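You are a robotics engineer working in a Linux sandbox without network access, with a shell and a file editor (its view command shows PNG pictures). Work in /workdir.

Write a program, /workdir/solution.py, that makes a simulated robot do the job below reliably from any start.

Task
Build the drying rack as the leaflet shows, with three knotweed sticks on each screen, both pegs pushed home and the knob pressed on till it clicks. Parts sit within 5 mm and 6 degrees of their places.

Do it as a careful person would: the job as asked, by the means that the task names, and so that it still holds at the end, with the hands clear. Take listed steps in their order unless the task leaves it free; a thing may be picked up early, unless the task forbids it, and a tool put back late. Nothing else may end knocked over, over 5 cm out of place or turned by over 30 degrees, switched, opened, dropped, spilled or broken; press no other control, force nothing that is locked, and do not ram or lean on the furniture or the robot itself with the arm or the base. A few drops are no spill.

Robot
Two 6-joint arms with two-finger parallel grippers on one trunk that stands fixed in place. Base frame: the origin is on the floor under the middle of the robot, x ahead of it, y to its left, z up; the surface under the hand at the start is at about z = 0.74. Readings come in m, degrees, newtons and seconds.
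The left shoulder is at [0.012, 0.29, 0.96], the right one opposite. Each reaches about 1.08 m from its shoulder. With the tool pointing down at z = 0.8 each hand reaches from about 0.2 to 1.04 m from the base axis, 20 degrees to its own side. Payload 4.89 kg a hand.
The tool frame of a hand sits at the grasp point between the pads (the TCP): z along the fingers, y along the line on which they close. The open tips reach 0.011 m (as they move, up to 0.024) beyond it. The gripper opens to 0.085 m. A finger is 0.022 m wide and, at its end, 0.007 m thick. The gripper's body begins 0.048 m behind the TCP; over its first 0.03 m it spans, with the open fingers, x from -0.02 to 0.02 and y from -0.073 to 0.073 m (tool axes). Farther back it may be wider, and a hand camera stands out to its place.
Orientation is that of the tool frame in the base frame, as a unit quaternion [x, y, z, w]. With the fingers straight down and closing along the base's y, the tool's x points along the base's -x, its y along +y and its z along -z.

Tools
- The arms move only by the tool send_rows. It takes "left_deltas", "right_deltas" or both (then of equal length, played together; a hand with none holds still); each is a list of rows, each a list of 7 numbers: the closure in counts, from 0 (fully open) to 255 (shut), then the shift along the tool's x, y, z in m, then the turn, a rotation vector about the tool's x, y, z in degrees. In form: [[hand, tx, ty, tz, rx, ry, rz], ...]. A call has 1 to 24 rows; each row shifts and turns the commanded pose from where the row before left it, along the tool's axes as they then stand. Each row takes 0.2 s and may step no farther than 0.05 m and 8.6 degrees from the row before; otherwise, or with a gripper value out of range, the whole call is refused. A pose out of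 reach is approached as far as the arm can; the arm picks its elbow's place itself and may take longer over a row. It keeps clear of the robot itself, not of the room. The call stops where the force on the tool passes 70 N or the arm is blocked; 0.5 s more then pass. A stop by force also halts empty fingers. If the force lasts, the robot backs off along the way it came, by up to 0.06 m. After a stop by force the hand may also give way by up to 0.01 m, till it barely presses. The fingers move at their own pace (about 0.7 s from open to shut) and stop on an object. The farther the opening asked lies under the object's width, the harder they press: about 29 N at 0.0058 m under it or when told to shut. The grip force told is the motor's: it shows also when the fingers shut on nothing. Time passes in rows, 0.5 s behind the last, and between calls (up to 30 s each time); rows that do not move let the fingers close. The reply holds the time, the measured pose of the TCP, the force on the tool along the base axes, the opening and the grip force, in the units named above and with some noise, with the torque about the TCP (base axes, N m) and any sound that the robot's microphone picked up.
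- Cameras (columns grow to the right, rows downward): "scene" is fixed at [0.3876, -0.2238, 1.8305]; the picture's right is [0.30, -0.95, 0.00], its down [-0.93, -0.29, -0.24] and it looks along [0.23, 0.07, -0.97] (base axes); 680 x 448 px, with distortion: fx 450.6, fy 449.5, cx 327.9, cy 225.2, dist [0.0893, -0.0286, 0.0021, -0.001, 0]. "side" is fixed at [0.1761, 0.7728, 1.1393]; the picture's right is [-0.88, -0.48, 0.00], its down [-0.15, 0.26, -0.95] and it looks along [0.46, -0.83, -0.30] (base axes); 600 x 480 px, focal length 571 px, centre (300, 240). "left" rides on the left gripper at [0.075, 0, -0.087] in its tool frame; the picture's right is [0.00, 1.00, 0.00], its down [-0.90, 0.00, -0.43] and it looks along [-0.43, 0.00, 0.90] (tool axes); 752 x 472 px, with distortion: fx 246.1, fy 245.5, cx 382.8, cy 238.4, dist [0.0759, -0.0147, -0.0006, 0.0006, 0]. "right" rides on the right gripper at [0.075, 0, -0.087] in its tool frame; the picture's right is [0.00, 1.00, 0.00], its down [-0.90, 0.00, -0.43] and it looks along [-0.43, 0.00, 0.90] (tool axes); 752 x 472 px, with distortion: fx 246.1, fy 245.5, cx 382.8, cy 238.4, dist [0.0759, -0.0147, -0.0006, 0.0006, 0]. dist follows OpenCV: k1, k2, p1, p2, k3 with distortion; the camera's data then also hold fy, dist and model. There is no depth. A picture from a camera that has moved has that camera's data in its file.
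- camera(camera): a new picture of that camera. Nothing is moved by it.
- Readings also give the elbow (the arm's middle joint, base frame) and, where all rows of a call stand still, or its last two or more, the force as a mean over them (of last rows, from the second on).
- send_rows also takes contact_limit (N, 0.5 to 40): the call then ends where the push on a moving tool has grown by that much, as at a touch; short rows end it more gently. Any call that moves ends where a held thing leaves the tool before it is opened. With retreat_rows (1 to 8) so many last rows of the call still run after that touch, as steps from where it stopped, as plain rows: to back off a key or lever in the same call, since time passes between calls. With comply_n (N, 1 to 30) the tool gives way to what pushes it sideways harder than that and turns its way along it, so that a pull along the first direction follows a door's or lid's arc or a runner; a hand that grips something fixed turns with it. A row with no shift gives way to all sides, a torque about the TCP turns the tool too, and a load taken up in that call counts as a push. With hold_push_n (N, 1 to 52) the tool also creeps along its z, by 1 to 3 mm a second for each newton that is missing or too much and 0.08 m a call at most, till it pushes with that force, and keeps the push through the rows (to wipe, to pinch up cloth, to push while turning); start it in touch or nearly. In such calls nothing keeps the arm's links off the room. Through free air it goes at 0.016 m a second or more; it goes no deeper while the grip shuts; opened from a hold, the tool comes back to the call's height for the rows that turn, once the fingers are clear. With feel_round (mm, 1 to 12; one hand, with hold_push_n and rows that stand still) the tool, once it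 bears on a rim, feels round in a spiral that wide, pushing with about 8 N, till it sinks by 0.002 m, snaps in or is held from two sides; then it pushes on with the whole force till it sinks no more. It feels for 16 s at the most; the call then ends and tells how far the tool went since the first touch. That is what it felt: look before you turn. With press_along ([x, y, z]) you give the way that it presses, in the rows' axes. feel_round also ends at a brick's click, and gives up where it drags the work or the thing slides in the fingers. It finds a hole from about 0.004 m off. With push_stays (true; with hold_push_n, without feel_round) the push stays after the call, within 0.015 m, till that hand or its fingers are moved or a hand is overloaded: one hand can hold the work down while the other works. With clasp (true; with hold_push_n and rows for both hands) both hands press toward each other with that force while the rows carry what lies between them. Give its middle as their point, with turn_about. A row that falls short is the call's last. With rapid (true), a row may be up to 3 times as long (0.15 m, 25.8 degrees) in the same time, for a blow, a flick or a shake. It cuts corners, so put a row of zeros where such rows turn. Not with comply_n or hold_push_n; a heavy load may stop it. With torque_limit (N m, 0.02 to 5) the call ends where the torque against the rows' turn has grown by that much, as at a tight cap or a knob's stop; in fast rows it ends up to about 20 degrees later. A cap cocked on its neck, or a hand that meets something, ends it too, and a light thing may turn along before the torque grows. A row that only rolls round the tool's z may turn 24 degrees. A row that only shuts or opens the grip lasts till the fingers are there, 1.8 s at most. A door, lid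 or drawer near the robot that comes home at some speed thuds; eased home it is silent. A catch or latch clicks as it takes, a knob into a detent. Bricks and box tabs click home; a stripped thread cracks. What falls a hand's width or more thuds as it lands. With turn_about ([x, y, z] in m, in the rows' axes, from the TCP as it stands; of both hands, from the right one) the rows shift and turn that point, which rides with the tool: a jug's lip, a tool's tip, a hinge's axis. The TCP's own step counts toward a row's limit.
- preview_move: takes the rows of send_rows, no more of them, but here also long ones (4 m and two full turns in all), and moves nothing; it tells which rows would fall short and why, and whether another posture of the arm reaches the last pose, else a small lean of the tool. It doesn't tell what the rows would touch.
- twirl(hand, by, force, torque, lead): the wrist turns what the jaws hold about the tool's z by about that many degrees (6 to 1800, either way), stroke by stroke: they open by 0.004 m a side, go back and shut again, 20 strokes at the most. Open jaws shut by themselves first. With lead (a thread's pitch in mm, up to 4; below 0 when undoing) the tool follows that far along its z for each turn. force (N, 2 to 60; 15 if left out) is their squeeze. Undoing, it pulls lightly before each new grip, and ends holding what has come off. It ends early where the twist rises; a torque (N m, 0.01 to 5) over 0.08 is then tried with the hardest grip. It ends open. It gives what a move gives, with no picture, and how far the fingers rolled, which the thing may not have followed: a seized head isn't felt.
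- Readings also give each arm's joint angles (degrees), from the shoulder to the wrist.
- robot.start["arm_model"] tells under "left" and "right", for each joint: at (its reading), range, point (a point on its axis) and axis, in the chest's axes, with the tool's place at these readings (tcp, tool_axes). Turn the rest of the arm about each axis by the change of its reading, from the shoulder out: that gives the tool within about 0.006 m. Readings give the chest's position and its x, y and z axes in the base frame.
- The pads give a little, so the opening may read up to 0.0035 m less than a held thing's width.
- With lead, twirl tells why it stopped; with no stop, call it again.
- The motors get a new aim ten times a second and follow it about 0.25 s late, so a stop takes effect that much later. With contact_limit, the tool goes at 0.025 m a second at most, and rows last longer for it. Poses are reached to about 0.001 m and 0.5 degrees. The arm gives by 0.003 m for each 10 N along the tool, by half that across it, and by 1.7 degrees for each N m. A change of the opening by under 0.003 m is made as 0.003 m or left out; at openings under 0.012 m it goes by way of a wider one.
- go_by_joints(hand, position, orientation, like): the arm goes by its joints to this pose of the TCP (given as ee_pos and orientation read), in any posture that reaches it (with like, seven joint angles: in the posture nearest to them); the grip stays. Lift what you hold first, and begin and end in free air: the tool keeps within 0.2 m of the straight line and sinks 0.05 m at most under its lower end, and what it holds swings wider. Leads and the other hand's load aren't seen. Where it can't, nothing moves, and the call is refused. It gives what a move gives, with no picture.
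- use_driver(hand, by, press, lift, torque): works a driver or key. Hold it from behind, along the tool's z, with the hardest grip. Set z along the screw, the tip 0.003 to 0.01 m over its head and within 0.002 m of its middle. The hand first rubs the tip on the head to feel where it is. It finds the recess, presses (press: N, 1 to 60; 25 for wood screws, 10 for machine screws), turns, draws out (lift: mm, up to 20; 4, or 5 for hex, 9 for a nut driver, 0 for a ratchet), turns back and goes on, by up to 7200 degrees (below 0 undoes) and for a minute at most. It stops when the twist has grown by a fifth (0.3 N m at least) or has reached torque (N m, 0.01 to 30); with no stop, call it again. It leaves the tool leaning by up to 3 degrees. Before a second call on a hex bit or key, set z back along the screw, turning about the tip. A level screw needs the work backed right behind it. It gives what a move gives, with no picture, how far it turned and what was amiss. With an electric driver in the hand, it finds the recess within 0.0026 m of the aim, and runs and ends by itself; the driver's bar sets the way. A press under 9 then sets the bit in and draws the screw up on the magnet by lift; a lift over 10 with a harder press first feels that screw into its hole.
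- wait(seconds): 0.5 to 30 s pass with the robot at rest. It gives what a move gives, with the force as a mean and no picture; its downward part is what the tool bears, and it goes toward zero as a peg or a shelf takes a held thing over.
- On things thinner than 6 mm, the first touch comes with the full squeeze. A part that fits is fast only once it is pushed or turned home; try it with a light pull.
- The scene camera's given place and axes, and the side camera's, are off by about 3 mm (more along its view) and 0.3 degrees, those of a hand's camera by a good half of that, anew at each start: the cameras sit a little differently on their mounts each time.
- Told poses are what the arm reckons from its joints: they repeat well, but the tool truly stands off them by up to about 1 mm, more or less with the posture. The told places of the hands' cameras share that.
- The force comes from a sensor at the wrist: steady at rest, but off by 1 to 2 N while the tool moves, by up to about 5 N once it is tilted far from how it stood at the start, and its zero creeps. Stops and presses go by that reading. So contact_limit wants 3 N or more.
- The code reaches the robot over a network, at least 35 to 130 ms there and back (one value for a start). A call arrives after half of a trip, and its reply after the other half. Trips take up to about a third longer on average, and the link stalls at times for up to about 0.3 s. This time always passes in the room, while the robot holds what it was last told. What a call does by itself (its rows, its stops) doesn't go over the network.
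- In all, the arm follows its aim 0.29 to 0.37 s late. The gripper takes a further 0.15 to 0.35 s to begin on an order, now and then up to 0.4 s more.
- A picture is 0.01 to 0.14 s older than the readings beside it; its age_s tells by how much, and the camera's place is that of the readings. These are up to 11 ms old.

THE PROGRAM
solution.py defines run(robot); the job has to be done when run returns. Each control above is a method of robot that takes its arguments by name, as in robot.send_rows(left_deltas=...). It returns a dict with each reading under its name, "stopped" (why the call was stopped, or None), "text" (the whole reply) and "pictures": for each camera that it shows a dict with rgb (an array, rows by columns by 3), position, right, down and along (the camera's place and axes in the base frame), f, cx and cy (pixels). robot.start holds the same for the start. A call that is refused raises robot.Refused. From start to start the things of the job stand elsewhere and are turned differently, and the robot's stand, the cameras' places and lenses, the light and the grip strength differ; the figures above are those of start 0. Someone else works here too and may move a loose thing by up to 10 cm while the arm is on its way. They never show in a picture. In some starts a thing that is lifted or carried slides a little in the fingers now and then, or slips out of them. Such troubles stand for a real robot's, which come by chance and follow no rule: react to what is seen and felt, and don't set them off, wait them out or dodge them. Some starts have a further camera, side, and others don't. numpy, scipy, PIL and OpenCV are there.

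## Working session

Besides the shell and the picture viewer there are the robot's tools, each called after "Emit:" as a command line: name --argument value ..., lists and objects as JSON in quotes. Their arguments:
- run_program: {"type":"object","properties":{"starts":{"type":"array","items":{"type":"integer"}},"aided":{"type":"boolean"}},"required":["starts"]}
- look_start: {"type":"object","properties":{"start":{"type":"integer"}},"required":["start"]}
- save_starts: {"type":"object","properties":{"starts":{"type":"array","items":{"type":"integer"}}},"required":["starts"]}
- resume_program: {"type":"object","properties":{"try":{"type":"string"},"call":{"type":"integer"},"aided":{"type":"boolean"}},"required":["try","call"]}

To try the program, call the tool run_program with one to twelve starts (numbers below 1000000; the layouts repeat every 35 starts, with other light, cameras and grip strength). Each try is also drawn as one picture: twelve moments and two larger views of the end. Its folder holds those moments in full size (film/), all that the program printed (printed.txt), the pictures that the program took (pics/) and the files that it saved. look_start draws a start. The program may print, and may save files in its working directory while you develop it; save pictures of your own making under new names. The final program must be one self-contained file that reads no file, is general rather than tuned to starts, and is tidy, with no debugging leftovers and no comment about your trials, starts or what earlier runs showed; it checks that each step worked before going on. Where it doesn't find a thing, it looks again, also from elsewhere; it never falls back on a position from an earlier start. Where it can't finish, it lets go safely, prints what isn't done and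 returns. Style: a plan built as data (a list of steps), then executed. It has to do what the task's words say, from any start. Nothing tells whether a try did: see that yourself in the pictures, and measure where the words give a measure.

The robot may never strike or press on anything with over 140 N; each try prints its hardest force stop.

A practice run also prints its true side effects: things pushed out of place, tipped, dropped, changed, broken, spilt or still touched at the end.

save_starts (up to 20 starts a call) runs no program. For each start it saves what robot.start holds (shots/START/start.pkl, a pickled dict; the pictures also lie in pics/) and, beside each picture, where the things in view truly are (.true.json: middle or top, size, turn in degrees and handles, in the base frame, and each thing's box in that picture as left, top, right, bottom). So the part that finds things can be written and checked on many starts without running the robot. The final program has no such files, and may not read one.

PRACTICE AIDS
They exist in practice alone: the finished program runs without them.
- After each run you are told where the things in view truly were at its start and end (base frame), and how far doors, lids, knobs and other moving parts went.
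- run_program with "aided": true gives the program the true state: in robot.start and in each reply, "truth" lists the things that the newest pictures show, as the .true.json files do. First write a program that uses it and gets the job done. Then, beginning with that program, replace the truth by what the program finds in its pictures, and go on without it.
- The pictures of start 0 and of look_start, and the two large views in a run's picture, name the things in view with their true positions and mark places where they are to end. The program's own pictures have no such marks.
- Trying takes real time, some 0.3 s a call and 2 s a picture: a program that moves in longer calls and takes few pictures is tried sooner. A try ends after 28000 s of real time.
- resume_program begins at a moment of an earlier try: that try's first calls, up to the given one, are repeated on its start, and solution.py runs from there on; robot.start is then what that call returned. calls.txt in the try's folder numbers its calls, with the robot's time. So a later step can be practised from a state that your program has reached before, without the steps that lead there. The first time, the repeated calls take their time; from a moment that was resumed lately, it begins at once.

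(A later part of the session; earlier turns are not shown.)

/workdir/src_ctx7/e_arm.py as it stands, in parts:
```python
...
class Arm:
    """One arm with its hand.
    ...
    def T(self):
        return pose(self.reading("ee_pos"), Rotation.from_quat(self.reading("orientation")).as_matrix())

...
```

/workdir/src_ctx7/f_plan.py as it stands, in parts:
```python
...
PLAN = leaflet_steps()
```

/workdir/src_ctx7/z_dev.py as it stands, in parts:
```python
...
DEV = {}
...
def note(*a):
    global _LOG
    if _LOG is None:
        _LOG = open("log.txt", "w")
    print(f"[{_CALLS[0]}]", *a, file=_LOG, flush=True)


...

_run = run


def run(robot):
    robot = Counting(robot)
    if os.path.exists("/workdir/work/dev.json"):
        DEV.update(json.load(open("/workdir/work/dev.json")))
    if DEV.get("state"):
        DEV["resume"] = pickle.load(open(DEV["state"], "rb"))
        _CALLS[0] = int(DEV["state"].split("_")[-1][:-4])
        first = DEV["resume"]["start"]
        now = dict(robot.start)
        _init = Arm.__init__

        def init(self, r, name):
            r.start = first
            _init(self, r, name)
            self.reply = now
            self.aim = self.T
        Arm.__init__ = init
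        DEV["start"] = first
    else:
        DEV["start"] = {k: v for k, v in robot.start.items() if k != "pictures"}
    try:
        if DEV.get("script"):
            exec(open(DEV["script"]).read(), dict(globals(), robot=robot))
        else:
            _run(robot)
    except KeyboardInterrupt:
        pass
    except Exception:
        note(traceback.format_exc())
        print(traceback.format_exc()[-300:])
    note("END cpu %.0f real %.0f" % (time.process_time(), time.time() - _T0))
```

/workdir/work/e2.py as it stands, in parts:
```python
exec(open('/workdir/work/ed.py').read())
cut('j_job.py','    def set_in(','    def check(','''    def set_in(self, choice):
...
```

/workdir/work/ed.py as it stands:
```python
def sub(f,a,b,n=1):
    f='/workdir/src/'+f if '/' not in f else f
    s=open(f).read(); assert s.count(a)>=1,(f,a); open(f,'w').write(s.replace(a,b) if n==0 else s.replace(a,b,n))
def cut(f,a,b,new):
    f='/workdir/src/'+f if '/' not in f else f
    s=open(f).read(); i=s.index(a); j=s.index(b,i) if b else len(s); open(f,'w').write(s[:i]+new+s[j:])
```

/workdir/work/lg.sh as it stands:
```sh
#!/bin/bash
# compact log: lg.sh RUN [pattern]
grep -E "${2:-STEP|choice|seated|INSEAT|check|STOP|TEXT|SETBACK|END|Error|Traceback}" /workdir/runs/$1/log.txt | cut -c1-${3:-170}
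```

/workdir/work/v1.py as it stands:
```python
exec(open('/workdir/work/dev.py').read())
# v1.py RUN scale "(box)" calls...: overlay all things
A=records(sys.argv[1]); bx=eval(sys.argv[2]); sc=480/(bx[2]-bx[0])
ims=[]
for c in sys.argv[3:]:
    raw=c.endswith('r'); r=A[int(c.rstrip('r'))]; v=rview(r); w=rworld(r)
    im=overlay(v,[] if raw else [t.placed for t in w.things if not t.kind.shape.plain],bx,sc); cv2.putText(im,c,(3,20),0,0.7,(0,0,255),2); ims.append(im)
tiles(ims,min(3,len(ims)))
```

```bash
cd /workdir; python - <<'E'
exec(open('/workdir/work/ed.py').read())
sub('z_dev.py','''_run = run

''','''_run = run


def install_drops():
    """Opens the fingers on purpose at some moments of some carries."""
    start = int(os.getcwd().split("start")[-1])
    rng = np.random.default_rng(start)
    fits = [s for s in PLAN if s.action == "fit"]
    names = DEV["drops"].split(",")
    names = [names[k] for k in rng.permutation(len(names))[:int(DEV.get("ndrops", 3))]]
    plan = {}
    for name in names:
        steps = [s for s in fits if s.kind.name == name and s not in plan]
        plan[steps[rng.integers(len(steps))]] = (rng.choice(["lift", "travel", "travel", "travel", "near"]), rng.uniform(0.1, 1))
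    note("DROPS", [(str(s), p) for s, p in plan.items()])
    send, seen = Arm.send, Counter()

    def dropping(self, twists, **options):
        job = DEV["job"]
        step = job.carrying.step if job.carrying and self.load else None
        if step in plan and np.any(twists):
            phase, share = plan[step]
            seen[step] += 1
            now = "lift" if seen[step] == 1 else "near" if options else "travel"
            if now == phase or now == "near":
                del plan[step]
                k = max(1, int(share * len(twists)))
                if len(twists) < 4:
                    twists, k = [t / 4 for t in twists for _ in range(4)], max(1, int(share * 4 * len(twists)))
                asked = self.asked
                rows = self.rows(twists[:k + 1])[f"{self.name}_deltas"][:24]
                for row in rows[max(k - 1, 0):]:
                    row[0] = max(0, row[0] - 30)
                self.reply = self.robot.send_rows(**{f"{self.name}_deltas": rows})
                self.aim = self.T
                note("DROP", step, phase, round(share, 2), (self.T[:3, 3] * 1000).round().tolist(), "thud" if "thud" in self.reply["text"] else "")
                return send(self, [np.zeros(6)] * 6) or send(self, [np.zeros(6)])
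        return send(self, twists, **options)
    Arm.send = dropping

''')
sub('z_dev.py','''    try:
        if DEV.get("script"):''','''    if DEV.get("drops"):
        install_drops()
    try:
        if DEV.get("script"):''')
E
python work/build.py drops=side,screen,stick,stick,rail,peg,knob ndrops=3
python - <<'E'
import numpy as np
names0="side,screen,stick,stick,rail,peg,knob".split(',')
for s in range(210,240):
    rng=np.random.default_rng(s); print(s,s%35,[names0[k] for k in rng.permutation(7)[:3]],end='; ')
E
```

```text
built 2265 lines dev
210 0 ['stick', 'screen', 'rail']; 211 1 ['peg', 'rail', 'side']; 212 2 ['knob', 'screen', 'stick']; 213 3 ['knob', 'stick', 'stick']; 214 4 ['stick', 'rail', 'stick']; 215 5 ['peg', 'side', 'knob']; 216 6 ['stick', 'rail', 'side']; 217 7 ['stick', 'peg', 'stick']; 218 8 ['screen', 'knob', 'rail']; 219 9 ['rail', 'knob', 'screen']; 220 10 ['side', 'screen', 'stick']; 221 11 ['side', 'stick', 'rail']; 222 12 ['knob', 'peg', 'rail']; 223 13 ['stick', 'peg', 'stick']; 224 14 ['stick', 'side', 'rail']; 225 15 ['peg', 'stick', 'rail']; 226 16 ['stick', 'side', 'screen']; 227 17 ['stick', 'side', 'peg']; 228 18 ['side', 'screen', 'stick']; 229 19 ['screen', 'knob', 'side']; 230 20 ['knob', 'screen', 'peg']; 231 21 ['stick', 'side', 'rail']; 232 22 ['peg', 'screen', 'stick']; 233 23 ['stick', 'rail', 'side']; 234 24 ['rail', 'screen', 'knob']; 235 25 ['knob', 'peg', 'screen']; 236 26 ['peg', 'rail', 'side']; 237 27 ['rail', 'stick', 'peg']; 238 28 ['stick', 'rail', 'screen']; 239 29 ['peg', 'side', 'screen']; 
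```

Emit:
run_program --starts '[210,211,212,215,220,222,226,230]'

```text
start 210: the program ran to its end; ended at 1744 s after 891 calls; force stops 0; side effects: none; picture: runs/029_start210/film.png
truly, at the start (base frame, m): drying rack base middle [0.741, -0.053, 0.756], turned -96.0 degrees; rack side middle [0.585, -0.444, 0.848], turned -90.0 degrees; rack side middle [0.735, -0.436, 0.848], turned 90.0 degrees; top rail middle [0.619, -0.366, 0.755], turned 179.0 degrees; peeled knotweed stick middle [0.535, -0.255, 0.757], turned -90.0 degrees; peeled knotweed stick middle [0.566, -0.255, 0.757], turned -90.0 degrees; peeled knotweed stick middle [0.597, -0.255, 0.757], turned -90.0 degrees; peeled knotweed stick middle [0.628, -0.255, 0.757], turned -90.0 degrees; peeled knotweed stick middle [0.905, -0.336, 0.748], turned -36.0 degrees; peeled knotweed stick middle [0.69, -0.255, 0.757], turned -90.0 degrees; peeled knotweed stick middle [0.592, -0.141, 0.748], turned 43.0 degrees; peeled knotweed stick middle [0.752, -0.255, 0.757], turned -90.0 degrees; peeled knotweed stick middle [0.783, -0.255, 0.757], turned -90.0 degrees; slatted screen middle [0.556, 0.111, 0.76], turned 28.0 degrees; slatted screen middle [0.73, 0.15, 0.76], turned -90.0 degrees; slatted screen middle [0.73, 0.303, 0.76], turned -90.0 degrees
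truly, at the end (base frame, m): drying rack base middle [0.741, -0.053, 0.756], turned -96.0 degrees; rack side middle [0.747, 0.008, 0.846], turned -96.0 degrees; rack side middle [0.736, -0.115, 0.846], turned 84.0 degrees; top rail middle [0.742, -0.053, 0.92], turned -96.0 degrees; peeled knotweed stick middle [0.741, -0.052, 0.884], turned -95.0 degrees; peeled knotweed stick middle [0.775, -0.055, 0.884], turned -95.0 degrees; peeled knotweed stick middle [0.708, -0.05, 0.884], turned -95.0 degrees; peeled knotweed stick middle [0.776, -0.057, 0.842], turned -95.0 degrees; peeled knotweed stick middle [0.707, -0.05, 0.842], turned -95.0 degrees; peeled knotweed stick middle [0.742, -0.053, 0.842], turned -96.0 degrees; peeled knotweed stick middle [0.709, -0.05, 0.8], turned 85.0 degrees; peeled knotweed stick middle [0.775, -0.056, 0.8], turned -95.0 degrees; peeled knotweed stick middle [0.742, -0.053, 0.8], turned -95.0 degrees; slatted screen middle [0.73, -0.052, 0.841], turned -95.0 degrees; slatted screen middle [0.73, -0.052, 0.799], turned -95.0 degrees; slatted screen middle [0.729, -0.052, 0.883], turned -95.0 degrees
fit the front stick of the bottom screen: the stick has slipped out of the fingers
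fit the middle screen: the screen has slipped out of the fingers
fit the rail: the rail has slipped out of the fingers
fit the knob: the knob has slipped out of the fingers
fit the knob: the knob sits badly in the fingers
fit the knob: the knob sits badly in the fingers
fit the knob: the knob has slipped out of the fingers
fit the knob: no knob can be taken and set in
fit the knob: no knob can be taken and set in
fit the knob: no knob can be taken and set in
fit the knob: no knob can be taken and set in
fit the knob: no knob can be taken and set in
fit the knob: no knob can be taken and set in
Not done: fit the knob; press on the knob

start 211: the program ran to its end; ended at 1886 s after 1111 calls; force stops 0; side effects: none; picture: runs/029_start211/film.png
truly, at the start (base frame, m): drying rack base middle [0.673, -0.144, 0.756], turned 6.0 degrees; rack side middle [0.535, -0.544, 0.848], turned -90.0 degrees; rack side middle [0.685, -0.536, 0.848], turned 90.0 degrees; top rail middle [0.61, -0.465, 0.755], turned 0.0 degrees; peeled knotweed stick middle [0.533, -0.612, 0.748], turned -170.0 degrees; peeled knotweed stick middle [0.498, -0.261, 0.753], turned -112.0 degrees; peeled knotweed stick middle [0.547, -0.355, 0.757], turned -90.0 degrees; peeled knotweed stick middle [0.578, -0.355, 0.757], turned -90.0 degrees; peeled knotweed stick middle [0.609, -0.355, 0.757], turned -90.0 degrees; peeled knotweed stick middle [0.64, -0.355, 0.757], turned -90.0 degrees; peeled knotweed stick middle [0.671, -0.355, 0.757], turned -90.0 degrees; peeled knotweed stick middle [0.784, -0.284, 0.748], turned 91.0 degrees; peeled knotweed stick middle [0.616, -0.26, 0.748], turned 26.0 degrees; slatted screen middle [0.52, 0.034, 0.76], turned -1.0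 degrees; slatted screen middle [0.671, 0.038, 0.76], turned -91.0 degrees; slatted screen middle [0.726, 0.204, 0.76], turned 88.0 degrees
truly, at the end (base frame, m): drying rack base middle [0.673, -0.144, 0.756], turned 6.0 degrees; rack side middle [0.612, -0.152, 0.846], turned 7.0 degrees; rack side middle [0.735, -0.138, 0.846], turned -174.0 degrees; top rail middle [0.677, -0.186, 0.92], turned 6.0 degrees; peeled knotweed stick middle [0.669, -0.112, 0.842], turned -174.0 degrees; peeled knotweed stick middle [0.675, -0.179, 0.8], turned -174.0 degrees; peeled knotweed stick middle [0.673, -0.146, 0.842], turned 7.0 degrees; peeled knotweed stick middle [0.677, -0.18, 0.842], turned 6.0 degrees; peeled knotweed stick middle [0.669, -0.111, 0.884], turned 6.0 degrees; peeled knotweed stick middle [0.673, -0.145, 0.884], turned 6.0 degrees; peeled knotweed stick middle [0.674, -0.144, 0.8], turned 6.0 degrees; peeled knotweed stick middle [0.67, -0.111, 0.8], turned 6.0 degrees; peeled knotweed stick middle [0.678, -0.18, 0.884], turned 6.0 degrees; slatted screen middle [0.672, -0.133, 0.841], turned -174.0 degrees; slatted screen middle [0.671, -0.132, 0.799], turned -174.0 degrees; slatted screen middle [0.673, -0.133, 0.883], turned -174.0 degrees
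fit the second side: the side has slipped out of the fingers
fit the rail: the rail has slipped out of the fingers
fit the rail: the rail is not where it was
fit the rail: the rail is not where it was
fit the rail: the rail is not where it was
fit the rail: the rail is not where it was
fit the rail: the rail is not where it was
fit the rail: the rail is not where it was
fit the rail: the rail is not where it was
fit the rail: the rail is not where it was
fit the rail: the rail is not where it was
Not done: fit the rail; fit the first peg; push home the first peg; fit the second peg; push home the second peg; fit the knob; press on the knob

start 212: the program ran to its end; ended at 1125 s after 578 calls; force stops 0; side effects: none; picture: runs/029_start212/film.png
truly, at the start (base frame, m): drying rack base middle [0.639, -0.087, 0.756], turned -93.0 degrees; rack side middle [0.535, -0.494, 0.848], turned -90.0 degrees; rack side middle [0.685, -0.486, 0.848], turned 90.0 degrees; top rail middle [0.61, -0.415, 0.755], turned 0.0 degrees; peeled knotweed stick middle [0.621, -0.555, 0.748], turned 175.0 degrees; peeled knotweed stick middle [0.516, -0.305, 0.757], turned -90.0 degrees; peeled knotweed stick middle [0.502, -0.224, 0.748], turned 179.0 degrees; peeled knotweed stick middle [0.578, -0.305, 0.757], turned -90.0 degrees; peeled knotweed stick middle [0.798, -0.263, 0.748], turned 80.0 degrees; peeled knotweed stick middle [0.64, -0.305, 0.757], turned -90.0 degrees; peeled knotweed stick middle [0.671, -0.305, 0.757], turned -90.0 degrees; peeled knotweed stick middle [0.702, -0.305, 0.757], turned -90.0 degrees; peeled knotweed stick middle [0.733, -0.305, 0.757], turned -90.0 degrees; slatted screen middle [0.541, 0.111, 0.76], turned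 -91.0 degrees; slatted screen middle [0.688, 0.109, 0.76], turned -91.0 degrees; slatted screen middle [0.689, 0.262, 0.76], turned -91.0 degrees
truly, at the end (base frame, m): drying rack base middle [0.639, -0.087, 0.756], turned -93.0 degrees; rack side middle [0.643, -0.025, 0.846], turned -93.0 degrees; rack side middle [0.636, -0.149, 0.846], turned 87.0 degrees; top rail middle [0.61, -0.415, 0.755], turned 0.0 degrees; peeled knotweed stick middle [0.621, -0.555, 0.748], turned 175.0 degrees; peeled knotweed stick middle [0.516, -0.305, 0.757], turned -90.0 degrees; peeled knotweed stick middle [0.502, -0.224, 0.748], turned 179.0 degrees; peeled knotweed stick middle [0.578, -0.305, 0.757], turned -90.0 degrees; peeled knotweed stick middle [0.605, -0.083, 0.8], turned 87.0 degrees; peeled knotweed stick middle [0.64, -0.304, 0.757], turned -90.0 degrees; peeled knotweed stick middle [0.638, -0.088, 0.8], turned -93.0 degrees; peeled knotweed stick middle [0.702, -0.305, 0.757], turned -90.0 degrees; peeled knotweed stick middle [0.733, -0.305, 0.757], turned -90.0 degrees; slatted screen middle [0.541, 0.111, 0.76], turned -91.0 degrees; slatted screen middle [0.627, -0.086, 0.799], turned -93.0 degrees; slatted screen middle [0.689, 0.262, 0.76], turned -91.0 degrees
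fit the middle stick of the bottom screen: the stick has slipped out of the fingers
fit the middle stick of the bottom screen: the stick does not go in
fit the middle stick of the bottom screen: the fingers have no room at the stick
fit the middle stick of the bottom screen: the stick is not where it was
fit the middle stick of the bottom screen: the stick does not go in
fit the middle stick of the bottom screen: the fingers have no room at the stick
fit the middle stick of the bottom screen: the stick is not where it was
fit the middle stick of the bottom screen: the stick does not go in
fit the middle stick of the bottom screen: the fingers have no room at the stick
fit the middle stick of the bottom screen: the stick is not where it was
Not done: fit the middle stick of the bottom screen; fit the back stick of the bottom screen; fit the middle screen; fit the front stick of the middle screen; fit the middle stick of the middle screen; fit the back stick of the middle screen; fit the top screen; fit the front stick of the top screen; fit the middle stick of the top screen; fit the back stick of the top screen; fit the rail; fit the first peg; push home the first peg; fit the second peg; push home the second peg; fit the knob; press on the knob

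start 215: the program ran to its end; ended at 1601 s after 805 calls; force stops 0; side effects: none; picture: runs/029_start215/film.png
truly, at the start (base frame, m): drying rack base middle [0.677, -0.062, 0.756], turned 87.0 degrees; rack side middle [0.508, -0.449, 0.848], turned -92.0 degrees; rack side middle [0.658, -0.446, 0.848], turned 88.0 degrees; top rail middle [0.586, -0.372, 0.755], turned -2.0 degrees; peeled knotweed stick middle [0.47, -0.049, 0.748], turned -54.0 degrees; peeled knotweed stick middle [0.496, -0.259, 0.757], turned -92.0 degrees; peeled knotweed stick middle [0.527, -0.26, 0.757], turned -92.0 degrees; peeled knotweed stick middle [0.504, -0.16, 0.748], turned 158.0 degrees; peeled knotweed stick middle [0.589, -0.262, 0.757], turned -92.0 degrees; peeled knotweed stick middle [0.62, -0.264, 0.757], turned -92.0 degrees; peeled knotweed stick middle [0.651, -0.265, 0.757], turned -92.0 degrees; peeled knotweed stick middle [0.682, -0.266, 0.757], turned -92.0 degrees; peeled knotweed stick middle [0.753, -0.322, 0.755], turned -21.0 degrees; slatted screen middle [0.518, 0.113, 0.76], turned 5.0 degrees; slatted screen middle [0.68, 0.15, 0.76], turned -90.0 degrees; slatted screen middle [0.662, 0.317, 0.76], turned 87.0 degrees
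truly, at the end (base frame, m): drying rack base middle [0.677, -0.062, 0.756], turned 87.0 degrees; rack side middle [0.68, 0.0, 0.846], turned -93.0 degrees; rack side middle [0.675, -0.124, 0.846], turned 87.0 degrees; top rail middle [0.677, -0.062, 0.92], turned 88.0 degrees; peeled knotweed stick middle [0.645, -0.06, 0.8], turned -93.0 degrees; peeled knotweed stick middle [0.644, -0.061, 0.842], turned -92.0 degrees; peeled knotweed stick middle [0.711, -0.064, 0.8], turned -93.0 degrees; peeled knotweed stick middle [0.678, -0.062, 0.8], turned 87.0 degrees; peeled knotweed stick middle [0.712, -0.063, 0.884], turned -92.0 degrees; peeled knotweed stick middle [0.678, -0.061, 0.884], turned -92.0 degrees; peeled knotweed stick middle [0.644, -0.061, 0.884], turned -92.0 degrees; peeled knotweed stick middle [0.713, -0.064, 0.842], turned -93.0 degrees; peeled knotweed stick middle [0.678, -0.062, 0.842], turned -92.0 degrees; slatted screen middle [0.666, -0.061, 0.841], turned -93.0 degrees; slatted screen middle [0.666, -0.061, 0.799], turned -93.0 degrees; slatted screen middle [0.666, -0.061, 0.883], turned -92.0 degrees
fit the second side: the side has slipped out of the fingers
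fit the top screen: the screen has slipped out of the fingers
fit the first peg: the peg has slipped out of the fingers
fit the second peg: no peg can be taken and set in
fit the second peg: no peg can be taken and set in
fit the second peg: no peg can be taken and set in
fit the second peg: no peg can be taken and set in
fit the second peg: no peg can be taken and set in
fit the second peg: no peg can be taken and set in
fit the second peg: no peg can be taken and set in
fit the second peg: no peg can be taken and set in
fit the second peg: no peg can be taken and set in
fit the second peg: no peg can be taken and set in
Not done: fit the second peg; push home the second peg; fit the knob; press on the knob

start 220: the program ran to its end; ended at 679 s after 348 calls; force stops 0; side effects: none; picture: runs/029_start220/film.png
truly, at the start (base frame, m): drying rack base middle [0.673, 0.004, 0.756], turned -94.0 degrees; rack side middle [0.49, -0.408, 0.848], turned -89.0 degrees; rack side middle [0.64, -0.398, 0.848], turned 91.0 degrees; top rail middle [0.564, -0.328, 0.755], turned 1.0 degrees; peeled knotweed stick middle [0.397, -0.319, 0.748], turned 93.0 degrees; peeled knotweed stick middle [0.469, -0.22, 0.757], turned -89.0 degrees; peeled knotweed stick middle [0.5, -0.219, 0.757], turned -89.0 degrees; peeled knotweed stick middle [0.531, -0.219, 0.757], turned -89.0 degrees; peeled knotweed stick middle [0.562, -0.218, 0.757], turned -89.0 degrees; peeled knotweed stick middle [0.593, -0.218, 0.757], turned -89.0 degrees; peeled knotweed stick middle [0.531, -0.094, 0.748], turned 156.0 degrees; peeled knotweed stick middle [0.655, -0.217, 0.757], turned -89.0 degrees; peeled knotweed stick middle [0.755, -0.321, 0.753], turned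 -148.0 degrees; slatted screen middle [0.462, 0.107, 0.759], turned -88.0 degrees; slatted screen middle [0.63, 0.2, 0.76], turned -90.0 degrees; slatted screen middle [0.63, 0.353, 0.76], turned -90.0 degrees
truly, at the end (base frame, m): drying rack base middle [0.673, 0.004, 0.756], turned -94.0 degrees; rack side middle [0.69, 0.066, 0.781], turned 77.0 degrees; rack side middle [0.64, -0.398, 0.848], turned 91.0 degrees; top rail middle [0.564, -0.328, 0.755], turned 1.0 degrees; peeled knotweed stick middle [0.397, -0.319, 0.748], turned 93.0 degrees; peeled knotweed stick middle [0.469, -0.22, 0.757], turned -89.0 degrees; peeled knotweed stick middle [0.5, -0.219, 0.757], turned -89.0 degrees; peeled knotweed stick middle [0.531, -0.219, 0.757], turned -89.0 degrees; peeled knotweed stick middle [0.562, -0.218, 0.757], turned -89.0 degrees; peeled knotweed stick middle [0.593, -0.218, 0.757], turned -89.0 degrees; peeled knotweed stick middle [0.531, -0.094, 0.748], turned 156.0 degrees; peeled knotweed stick middle [0.655, -0.217, 0.757], turned -89.0 degrees; peeled knotweed stick middle [0.755, -0.321, 0.753], turned -148.0 degrees; slatted screen middle [0.462, 0.107, 0.759], turned -88.0 degrees; slatted screen middle [0.63, 0.2, 0.76], turned -90.0 degrees; slatted screen middle [0.63, 0.353, 0.76], turned -90.0 degrees
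fit the first side: the side has slipped out of the fingers
fit the first side: no side can be taken and set in
fit the first side: no side can be taken and set in
fit the first side: no side can be taken and set in
fit the first side: no side can be taken and set in
fit the first side: no side can be taken and set in
fit the first side: no side can be taken and set in
fit the first side: no side can be taken and set in
fit the first side: no side can be taken and set in
fit the first side: no side can be taken and set in
Not done: fit the first side; fit the second side; fit the bottom screen; fit the front stick of the bottom screen; fit the middle stick of the bottom screen; fit the back stick of the bottom screen; fit the middle screen; fit the front stick of the middle screen; fit the middle stick of the middle screen; fit the back stick of the middle screen; fit the top screen; fit the front stick of the top screen; fit the middle stick of the top screen; fit the back stick of the top screen; fit the rail; fit the first peg; push home the first peg; fit the second peg; push home the second peg; fit the knob; press on the knob

start 222: the program ran to its end; ended at 1520 s after 763 calls; force stops 0; side effects: none; picture: runs/029_start222/film.png
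truly, at the start (base frame, m): drying rack base middle [0.816, -0.065, 0.756], turned -86.0 degrees; rack side middle [0.613, -0.456, 0.848], turned -89.0 degrees; rack side middle [0.763, -0.445, 0.848], turned 91.0 degrees; top rail middle [0.687, -0.375, 0.755], turned 1.0 degrees; peeled knotweed stick middle [0.578, -0.02, 0.748], turned -158.0 degrees; peeled knotweed stick middle [0.652, -0.132, 0.748], turned 127.0 degrees; peeled knotweed stick middle [0.623, -0.266, 0.757], turned -89.0 degrees; peeled knotweed stick middle [0.654, -0.266, 0.757], turned -89.0 degrees; peeled knotweed stick middle [0.685, -0.265, 0.757], turned -89.0 degrees; peeled knotweed stick middle [0.716, -0.265, 0.757], turned -89.0 degrees; peeled knotweed stick middle [0.747, -0.265, 0.757], turned -89.0 degrees; peeled knotweed stick middle [0.888, -0.343, 0.748], turned 87.0 degrees; peeled knotweed stick middle [0.809, -0.264, 0.757], turned -89.0 degrees; slatted screen middle [0.624, 0.111, 0.76], turned -76.0 degrees; slatted screen middle [0.818, 0.124, 0.76], turned 179.0 degrees; slatted screen middle [0.78, 0.303, 0.76], turned -90.0 degrees
truly, at the end (base frame, m): drying rack base middle [0.816, -0.065, 0.756], turned -86.0 degrees; rack side middle [0.812, -0.004, 0.846], turned -86.0 degrees; rack side middle [0.821, -0.127, 0.846], turned 94.0 degrees; top rail middle [0.816, -0.065, 0.92], turned 94.0 degrees; peeled knotweed stick middle [0.782, -0.068, 0.842], turned -86.0 degrees; peeled knotweed stick middle [0.783, -0.067, 0.8], turned 94.0 degrees; peeled knotweed stick middle [0.782, -0.067, 0.884], turned -86.0 degrees; peeled knotweed stick middle [0.849, -0.062, 0.884], turned -86.0 degrees; peeled knotweed stick middle [0.817, -0.064, 0.884],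 turned -86.0 degrees; peeled knotweed stick middle [0.85, -0.064, 0.842], turned -86.0 degrees; peeled knotweed stick middle [0.816, -0.065, 0.842], turned -86.0 degrees; peeled knotweed stick middle [0.817, -0.064, 0.8], turned 94.0 degrees; peeled knotweed stick middle [0.851, -0.063, 0.8], turned -86.0 degrees; slatted screen middle [0.804, -0.066, 0.799], turned -86.0 degrees; slatted screen middle [0.804, -0.066, 0.883], turned -86.0 degrees; slatted screen middle [0.804, -0.066, 0.841], turned -86.0 degrees
fit the middle screen: the screen has slipped out of the fingers
fit the rail: the rail has slipped out of the fingers
fit the first peg: the peg has slipped out of the fingers
fit the first peg: the peg was not gripped
fit the second peg: the peg was not gripped
fit the second peg: the fingers have no room at the peg
fit the second peg: no peg can be taken and set in
fit the second peg: no peg can be taken and set in
fit the second peg: no peg can be taken and set in
fit the second peg: no peg can be taken and set in
fit the second peg: no peg can be taken and set in
fit the second peg: no peg can be taken and set in
fit the second peg: no peg can be taken and set in
fit the second peg: no peg can be taken and set in
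Not done: fit the second peg; push home the second peg; fit the knob; press on the knob

start 226: the program ran to its end; ended at 595 s after 329 calls; force stops 0; side effects: none; picture: runs/029_start226/film.png
truly, at the start (base frame, m): drying rack base middle [0.756, -0.099, 0.756], turned 6.0 degrees; rack side middle [0.635, -0.444, 0.848], turned -90.0 degrees; rack side middle [0.785, -0.436, 0.848], turned 90.0 degrees; top rail middle [0.71, -0.365, 0.755], turned 0.0 degrees; peeled knotweed stick middle [0.534, -0.151, 0.748], turned -85.0 degrees; peeled knotweed stick middle [0.616, -0.255, 0.757], turned -90.0 degrees; peeled knotweed stick middle [0.647, -0.255, 0.757], turned -90.0 degrees; peeled knotweed stick middle [0.678, -0.255, 0.757], turned -90.0 degrees; peeled knotweed stick middle [0.709, -0.255, 0.757], turned -90.0 degrees; peeled knotweed stick middle [0.74, -0.255, 0.757], turned -90.0 degrees; peeled knotweed stick middle [0.771, -0.255, 0.757], turned -90.0 degrees; peeled knotweed stick middle [0.802, -0.255, 0.757], turned -90.0 degrees; peeled knotweed stick middle [0.898, -0.293, 0.748], turned -87.0 degrees; slatted screen middle [0.593, 0.137, 0.76], turned -172.0 degrees; slatted screen middle [0.774, 0.141, 0.76], turned -89.0 degrees; slatted screen middle [0.866, 0.307, 0.759], turned -83.0 degrees
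truly, at the end (base frame, m): drying rack base middle [0.756, -0.099, 0.756], turned 6.0 degrees; rack side middle [0.635, -0.444, 0.848], turned -90.0 degrees; rack side middle [0.846, -0.125, 0.781], turned 171.0 degrees; top rail middle [0.71, -0.365, 0.755], turned 0.0 degrees; peeled knotweed stick middle [0.534, -0.151, 0.748], turned -85.0 degrees; peeled knotweed stick middle [0.616, -0.255, 0.757], turned -90.0 degrees; peeled knotweed stick middle [0.647, -0.255, 0.757], turned -90.0 degrees; peeled knotweed stick middle [0.678, -0.255, 0.757], turned -90.0 degrees; peeled knotweed stick middle [0.709, -0.255, 0.757], turned -90.0 degrees; peeled knotweed stick middle [0.74, -0.255, 0.757], turned -90.0 degrees; peeled knotweed stick middle [0.771, -0.255, 0.757], turned -90.0 degrees; peeled knotweed stick middle [0.803, -0.255, 0.757], turned -91.0 degrees; peeled knotweed stick middle [0.898, -0.293, 0.748], turned -87.0 degrees; slatted screen middle [0.593, 0.137, 0.76], turned -172.0 degrees; slatted screen middle [0.774, 0.141, 0.76], turned -89.0 degrees; slatted screen middle [0.866, 0.307, 0.759], turned -83.0 degrees
fit the first side: the side has slipped out of the fingers
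fit the first side: no side can be taken and set in
fit the first side: no side can be taken and set in
fit the first side: no side can be taken and set in
fit the first side: no side can be taken and set in
fit the first side: no side can be taken and set in
fit the first side: no side can be taken and set in
fit the first side: no side can be taken and set in
fit the first side: no side can be taken and set in
fit the first side: no side can be taken and set in
Not done: fit the first side; fit the second side; fit the bottom screen; fit the front stick of the bottom screen; fit the middle stick of the bottom screen; fit the back stick of the bottom screen; fit the middle screen; fit the front stick of the middle screen; fit the middle stick of the middle screen; fit the back stick of the middle screen; fit the top screen; fit the front stick of the top screen; fit the middle stick of the top screen; fit the back stick of the top screen; fit the rail; fit the first peg; push home the first peg; fit the second peg; push home the second peg; fit the knob; press on the knob

start 230: the program ran to its end; ended at 1286 s after 712 calls; force stops 0; side effects: none; picture: runs/029_start230/film.png
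truly, at the start (base frame, m): drying rack base middle [0.674, -0.158, 0.756], turned -100.0 degrees; rack side middle [0.528, -0.547, 0.848], turned -91.0 degrees; rack side middle [0.679, -0.542, 0.848], turned 89.0 degrees; top rail middle [0.605, -0.47, 0.755], turned -1.0 degrees; peeled knotweed stick middle [0.432, -0.194, 0.748], turned -100.0 degrees; peeled knotweed stick middle [0.513, -0.358, 0.757], turned -91.0 degrees; peeled knotweed stick middle [0.544, -0.359, 0.757], turned -91.0 degrees; peeled knotweed stick middle [0.569, -0.23, 0.748], turned -87.0 degrees; peeled knotweed stick middle [0.494, -0.105, 0.748], turned -74.0 degrees; peeled knotweed stick middle [0.637, -0.36, 0.757], turned -91.0 degrees; peeled knotweed stick middle [0.668, -0.361, 0.757], turned -91.0 degrees; peeled knotweed stick middle [0.699, -0.361, 0.757], turned -91.0 degrees; peeled knotweed stick middle [0.778, -0.423, 0.754], turned 155.0 degrees; slatted screen middle [0.537, 0.049, 0.76], turned -89.0 degrees; slatted screen middle [0.684, 0.05, 0.76], turned -89.0 degrees; slatted screen middle [0.682, 0.203, 0.76], turned -89.0 degrees
truly, at the end (base frame, m): drying rack base middle [0.674, -0.158, 0.756], turned -100.0 degrees; rack side middle [0.685, -0.097, 0.846], turned -100.0 degrees; rack side middle [0.664, -0.219, 0.846], turned 80.0 degrees; top rail middle [0.674, -0.158, 0.92], turned 80.0 degrees; peeled knotweed stick middle [0.676, -0.158, 0.8], turned -100.0 degrees; peeled knotweed stick middle [0.642, -0.153, 0.842], turned -100.0 degrees; peeled knotweed stick middle [0.708, -0.164, 0.8], turned -100.0 degrees; peeled knotweed stick middle [0.675, -0.158, 0.842], turned -100.0 degrees; peeled knotweed stick middle [0.642, -0.151, 0.8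], turned -100.0 degrees; peeled knotweed stick middle [0.709, -0.164, 0.884], turned -100.0 degrees; peeled knotweed stick middle [0.676, -0.158, 0.884], turned -100.0 degrees; peeled knotweed stick middle [0.641, -0.152, 0.884], turned -99.0 degrees; peeled knotweed stick middle [0.709, -0.165, 0.842], turned -99.0 degrees; slatted screen middle [0.663, -0.155, 0.841], turned -100.0 degrees; slatted screen middle [0.663, -0.155, 0.799], turned -100.0 degrees; slatted screen middle [0.663, -0.156, 0.883], turned -100.0 degrees
fit the top screen: the screen has slipped out of the fingers
fit the second peg: the peg has slipped out of the fingers
fit the knob: the knob has slipped out of the fingers
fit the knob: the knob is not in its place
fit the knob: the knob is not in its place
fit the knob: the knob cannot be looked at
fit the knob: the knob cannot be looked at
fit the knob: the knob cannot be looked at
fit the knob: the knob cannot be looked at
fit the knob: the knob cannot be looked at
fit the knob: the knob cannot be looked at
fit the knob: the knob cannot be looked at
Not done: fit the knob; press on the knob
```

```bash
cd /workdir; for s in 210 211 212 215 220 222 226 230; do echo == $s; grep -E "DROP |SETBACK.*slipped" runs/029_start$s/log.txt | cut -c1-110; tail -1 runs/029_start$s/log.txt; done; bash work/lg.sh 029_start212 "STEP|SETBACK|found|check|choice|DROP|seated|near" 140 | sed -n '/DROP fit/,$p' | head -40
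```

```text
== 210
[93] DROP fit the front stick of the bottom screen lift 0.61 [581.0, -151.0, 799.0] 
[94] SETBACK fit the front stick of the bottom screen the stick has slipped out of the fingers
[191] DROP fit the middle screen lift 0.52 [656.0, 303.0, 809.0] 
[192] SETBACK fit the middle screen the screen has slipped out of the fingers
[407] DROP fit the rail travel 0.66 [712.0, -217.0, 1010.0] thud
[408] SETBACK fit the rail the rail has slipped out of the fingers
[552] SETBACK fit the knob the knob has slipped out of the fingers
[690] SETBACK fit the knob the knob has slipped out of the fingers
[891] END cpu 997 real 3403
== 211
[62] DROP fit the second side near 0.61 [608.0, -152.0, 979.0] 
[63] SETBACK fit the second side the side has slipped out of the fingers
[343] DROP fit the rail travel 0.94 [676.0, -144.0, 998.0] 
[344] SETBACK fit the rail the rail has slipped out of the fingers
[1111] END cpu 521 real 3006
== 212
[123] DROP fit the middle stick of the bottom screen near 0.67 [634.0, -102.0, 872.0] thud
[124] SETBACK fit the middle stick of the bottom screen the stick has slipped out of the fingers
[578] END cpu 318 real 1826
== 215
[53] DROP fit the second side lift 0.51 [659.0, -449.0, 976.0] 
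[54] SETBACK fit the second side the side has slipped out of the fingers
[281] SETBACK fit the top screen the screen has slipped out of the fingers
[426] DROP fit the first peg near 0.57 [682.0, 43.0, 959.0] thud
[427] SETBACK fit the first peg the peg has slipped out of the fingers
[805] END cpu 1016 real 3187
== 220
[37] DROP fit the first side travel 0.78 [686.0, -18.0, 1038.0] thud
[38] SETBACK fit the first side the side has slipped out of the fingers
[348] END cpu 234 real 1085
== 222
[154] SETBACK fit the middle screen the screen has slipped out of the fingers
[358] DROP fit the rail travel 0.6 [783.0, -237.0, 1012.0] thud
[359] SETBACK fit the rail the rail has slipped out of the fingers
[432] DROP fit the first peg near 0.6 [809.0, 41.0, 959.0] thud
[433] SETBACK fit the first peg the peg has slipped out of the fingers
[763] END cpu 583 real 2730
== 226
[37] DROP fit the first side travel 0.51 [831.0, -262.0, 999.0] 
[38] SETBACK fit the first side the side has slipped out of the fingers
[329] END cpu 201 real 958
== 230
[238] DROP fit the top screen travel 0.99 [454.0, -121.0, 909.0] thud
[239] SETBACK fit the top screen the screen has slipped out of the fingers
[413] DROP fit the second peg travel 0.4 [666.0, 132.0, 1017.0] thud
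[414] SETBACK fit the second peg the peg has slipped out of the fingers
[499] DROP fit the knob near 0.46 [657.0, -163.0, 970.0] 
[500] SETBACK fit the knob the knob has slipped out of the fingers
[712] END cpu 302 real 2123
[123] DROP fit the middle stick of the bottom screen near 0.67 [634.0, -102.0, 872.0] thud
[124] SETBACK fit the middle stick of the bottom screen the stick has slipped out of the fingers
[125] STEP fit the middle stick of the bottom screen cpu 86 real 501
[155] near ['e0.41 c0.78 n3228 at [552.2, 112.0, 749.5] h-90.6']
[155] found stick e0.50 c0.54 n240 at [624.9, -553.1, 763.0] h175.2
[155] choice right wanted 0.3 rank 0 0 0 spin 0 opening 30 seat 4
[177] seated [ -0.1  -3.3 -12.1  -1.7  -0.2   3. ]
[181] seated [ -0.4  -2.8 -12.2  -1.7  -0.2   2.9]
[185] seated [  0.5  -3.2 -12.2   6.7  -1.4  -5.5]
[189] seated [ -1.2  -2.7 -12.3  -1.7   0.2   5. ]
[193] seated [ -0.8  -3.7 -11.8  -1.8  -0.9  -4.7]
[197] seated [ -0.3  -1.5 -12.7   6.9  -0.2   4.9]
[197] SETBACK fit the middle stick of the bottom screen the stick does not go in
[198] STEP fit the middle stick of the bottom screen cpu 116 real 719
[205] seated [-0.1  0.6 -0.7 -3.   0.4 -3.6]
[237] found stick e0.52 c0.60 n327 at [504.0, -222.9, 763.1] h-1.4
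[237] choice right wanted 0.3 rank 0 0 0 spin 1 opening 30 seat 4
[247] SETBACK fit the middle stick of the bottom screen the fingers have no room at the stick
[247] STEP fit the middle stick of the bottom screen cpu 140 real 856
[277] found stick e0.44 c0.53 n77 at [642.5, -89.5, 779.8] h86.8
[281] SETBACK fit the middle stick of the bottom screen the stick is not where it was
[281] STEP fit the middle stick of the bottom screen cpu 170 real 980
[311] near ['e0.40 c0.73 n3240 at [556.4, 112.3, 749.8] h-90.3']
[311] found stick e0.50 c0.76 n311 at [500.6, -229.9, 759.4] h179.4
[311] choice right wanted 0.3 rank 0 0 0 spin 1 opening 20 seat 4
[327] seated [  0.1  -4.  -12.1   1.8   1.3   0.1]
[331] seated [ -0.5  -2.8 -12.6   1.8   1.   -1.1]
[335] seated [  0.9  -2.9 -12.5   1.8   1.1  -0.6]
[339] seated [ -1.1  -3.  -12.4   1.8   1.3   0.5]
[343] seated [  0.   -4.1 -11.9   0.1  -2.8   1.6]
[347] seated [ -0.6  -1.7 -12.4   0.6   5.6  -0.1]
[347] SETBACK fit the middle stick of the bottom screen the stick does not go in
[348] STEP fit the middle stick of the bottom screen cpu 200 real 1185
[356] seated [ 0.2  0.2 -0.3  4.   0.7 -0.7]
[388] choice right wanted 0.3 rank 8 0 0 spin 3 opening 24 seat 5
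[393] near []
[393] SETBACK fit the middle stick of the bottom screen the fingers have no room at the stick
[393] STEP fit the middle stick of the bottom screen cpu 215 real 1287
[424] near []
[424] found stick e0.42 c0.61 n85 at [643.0, -87.3, 779.8] h86.6
```

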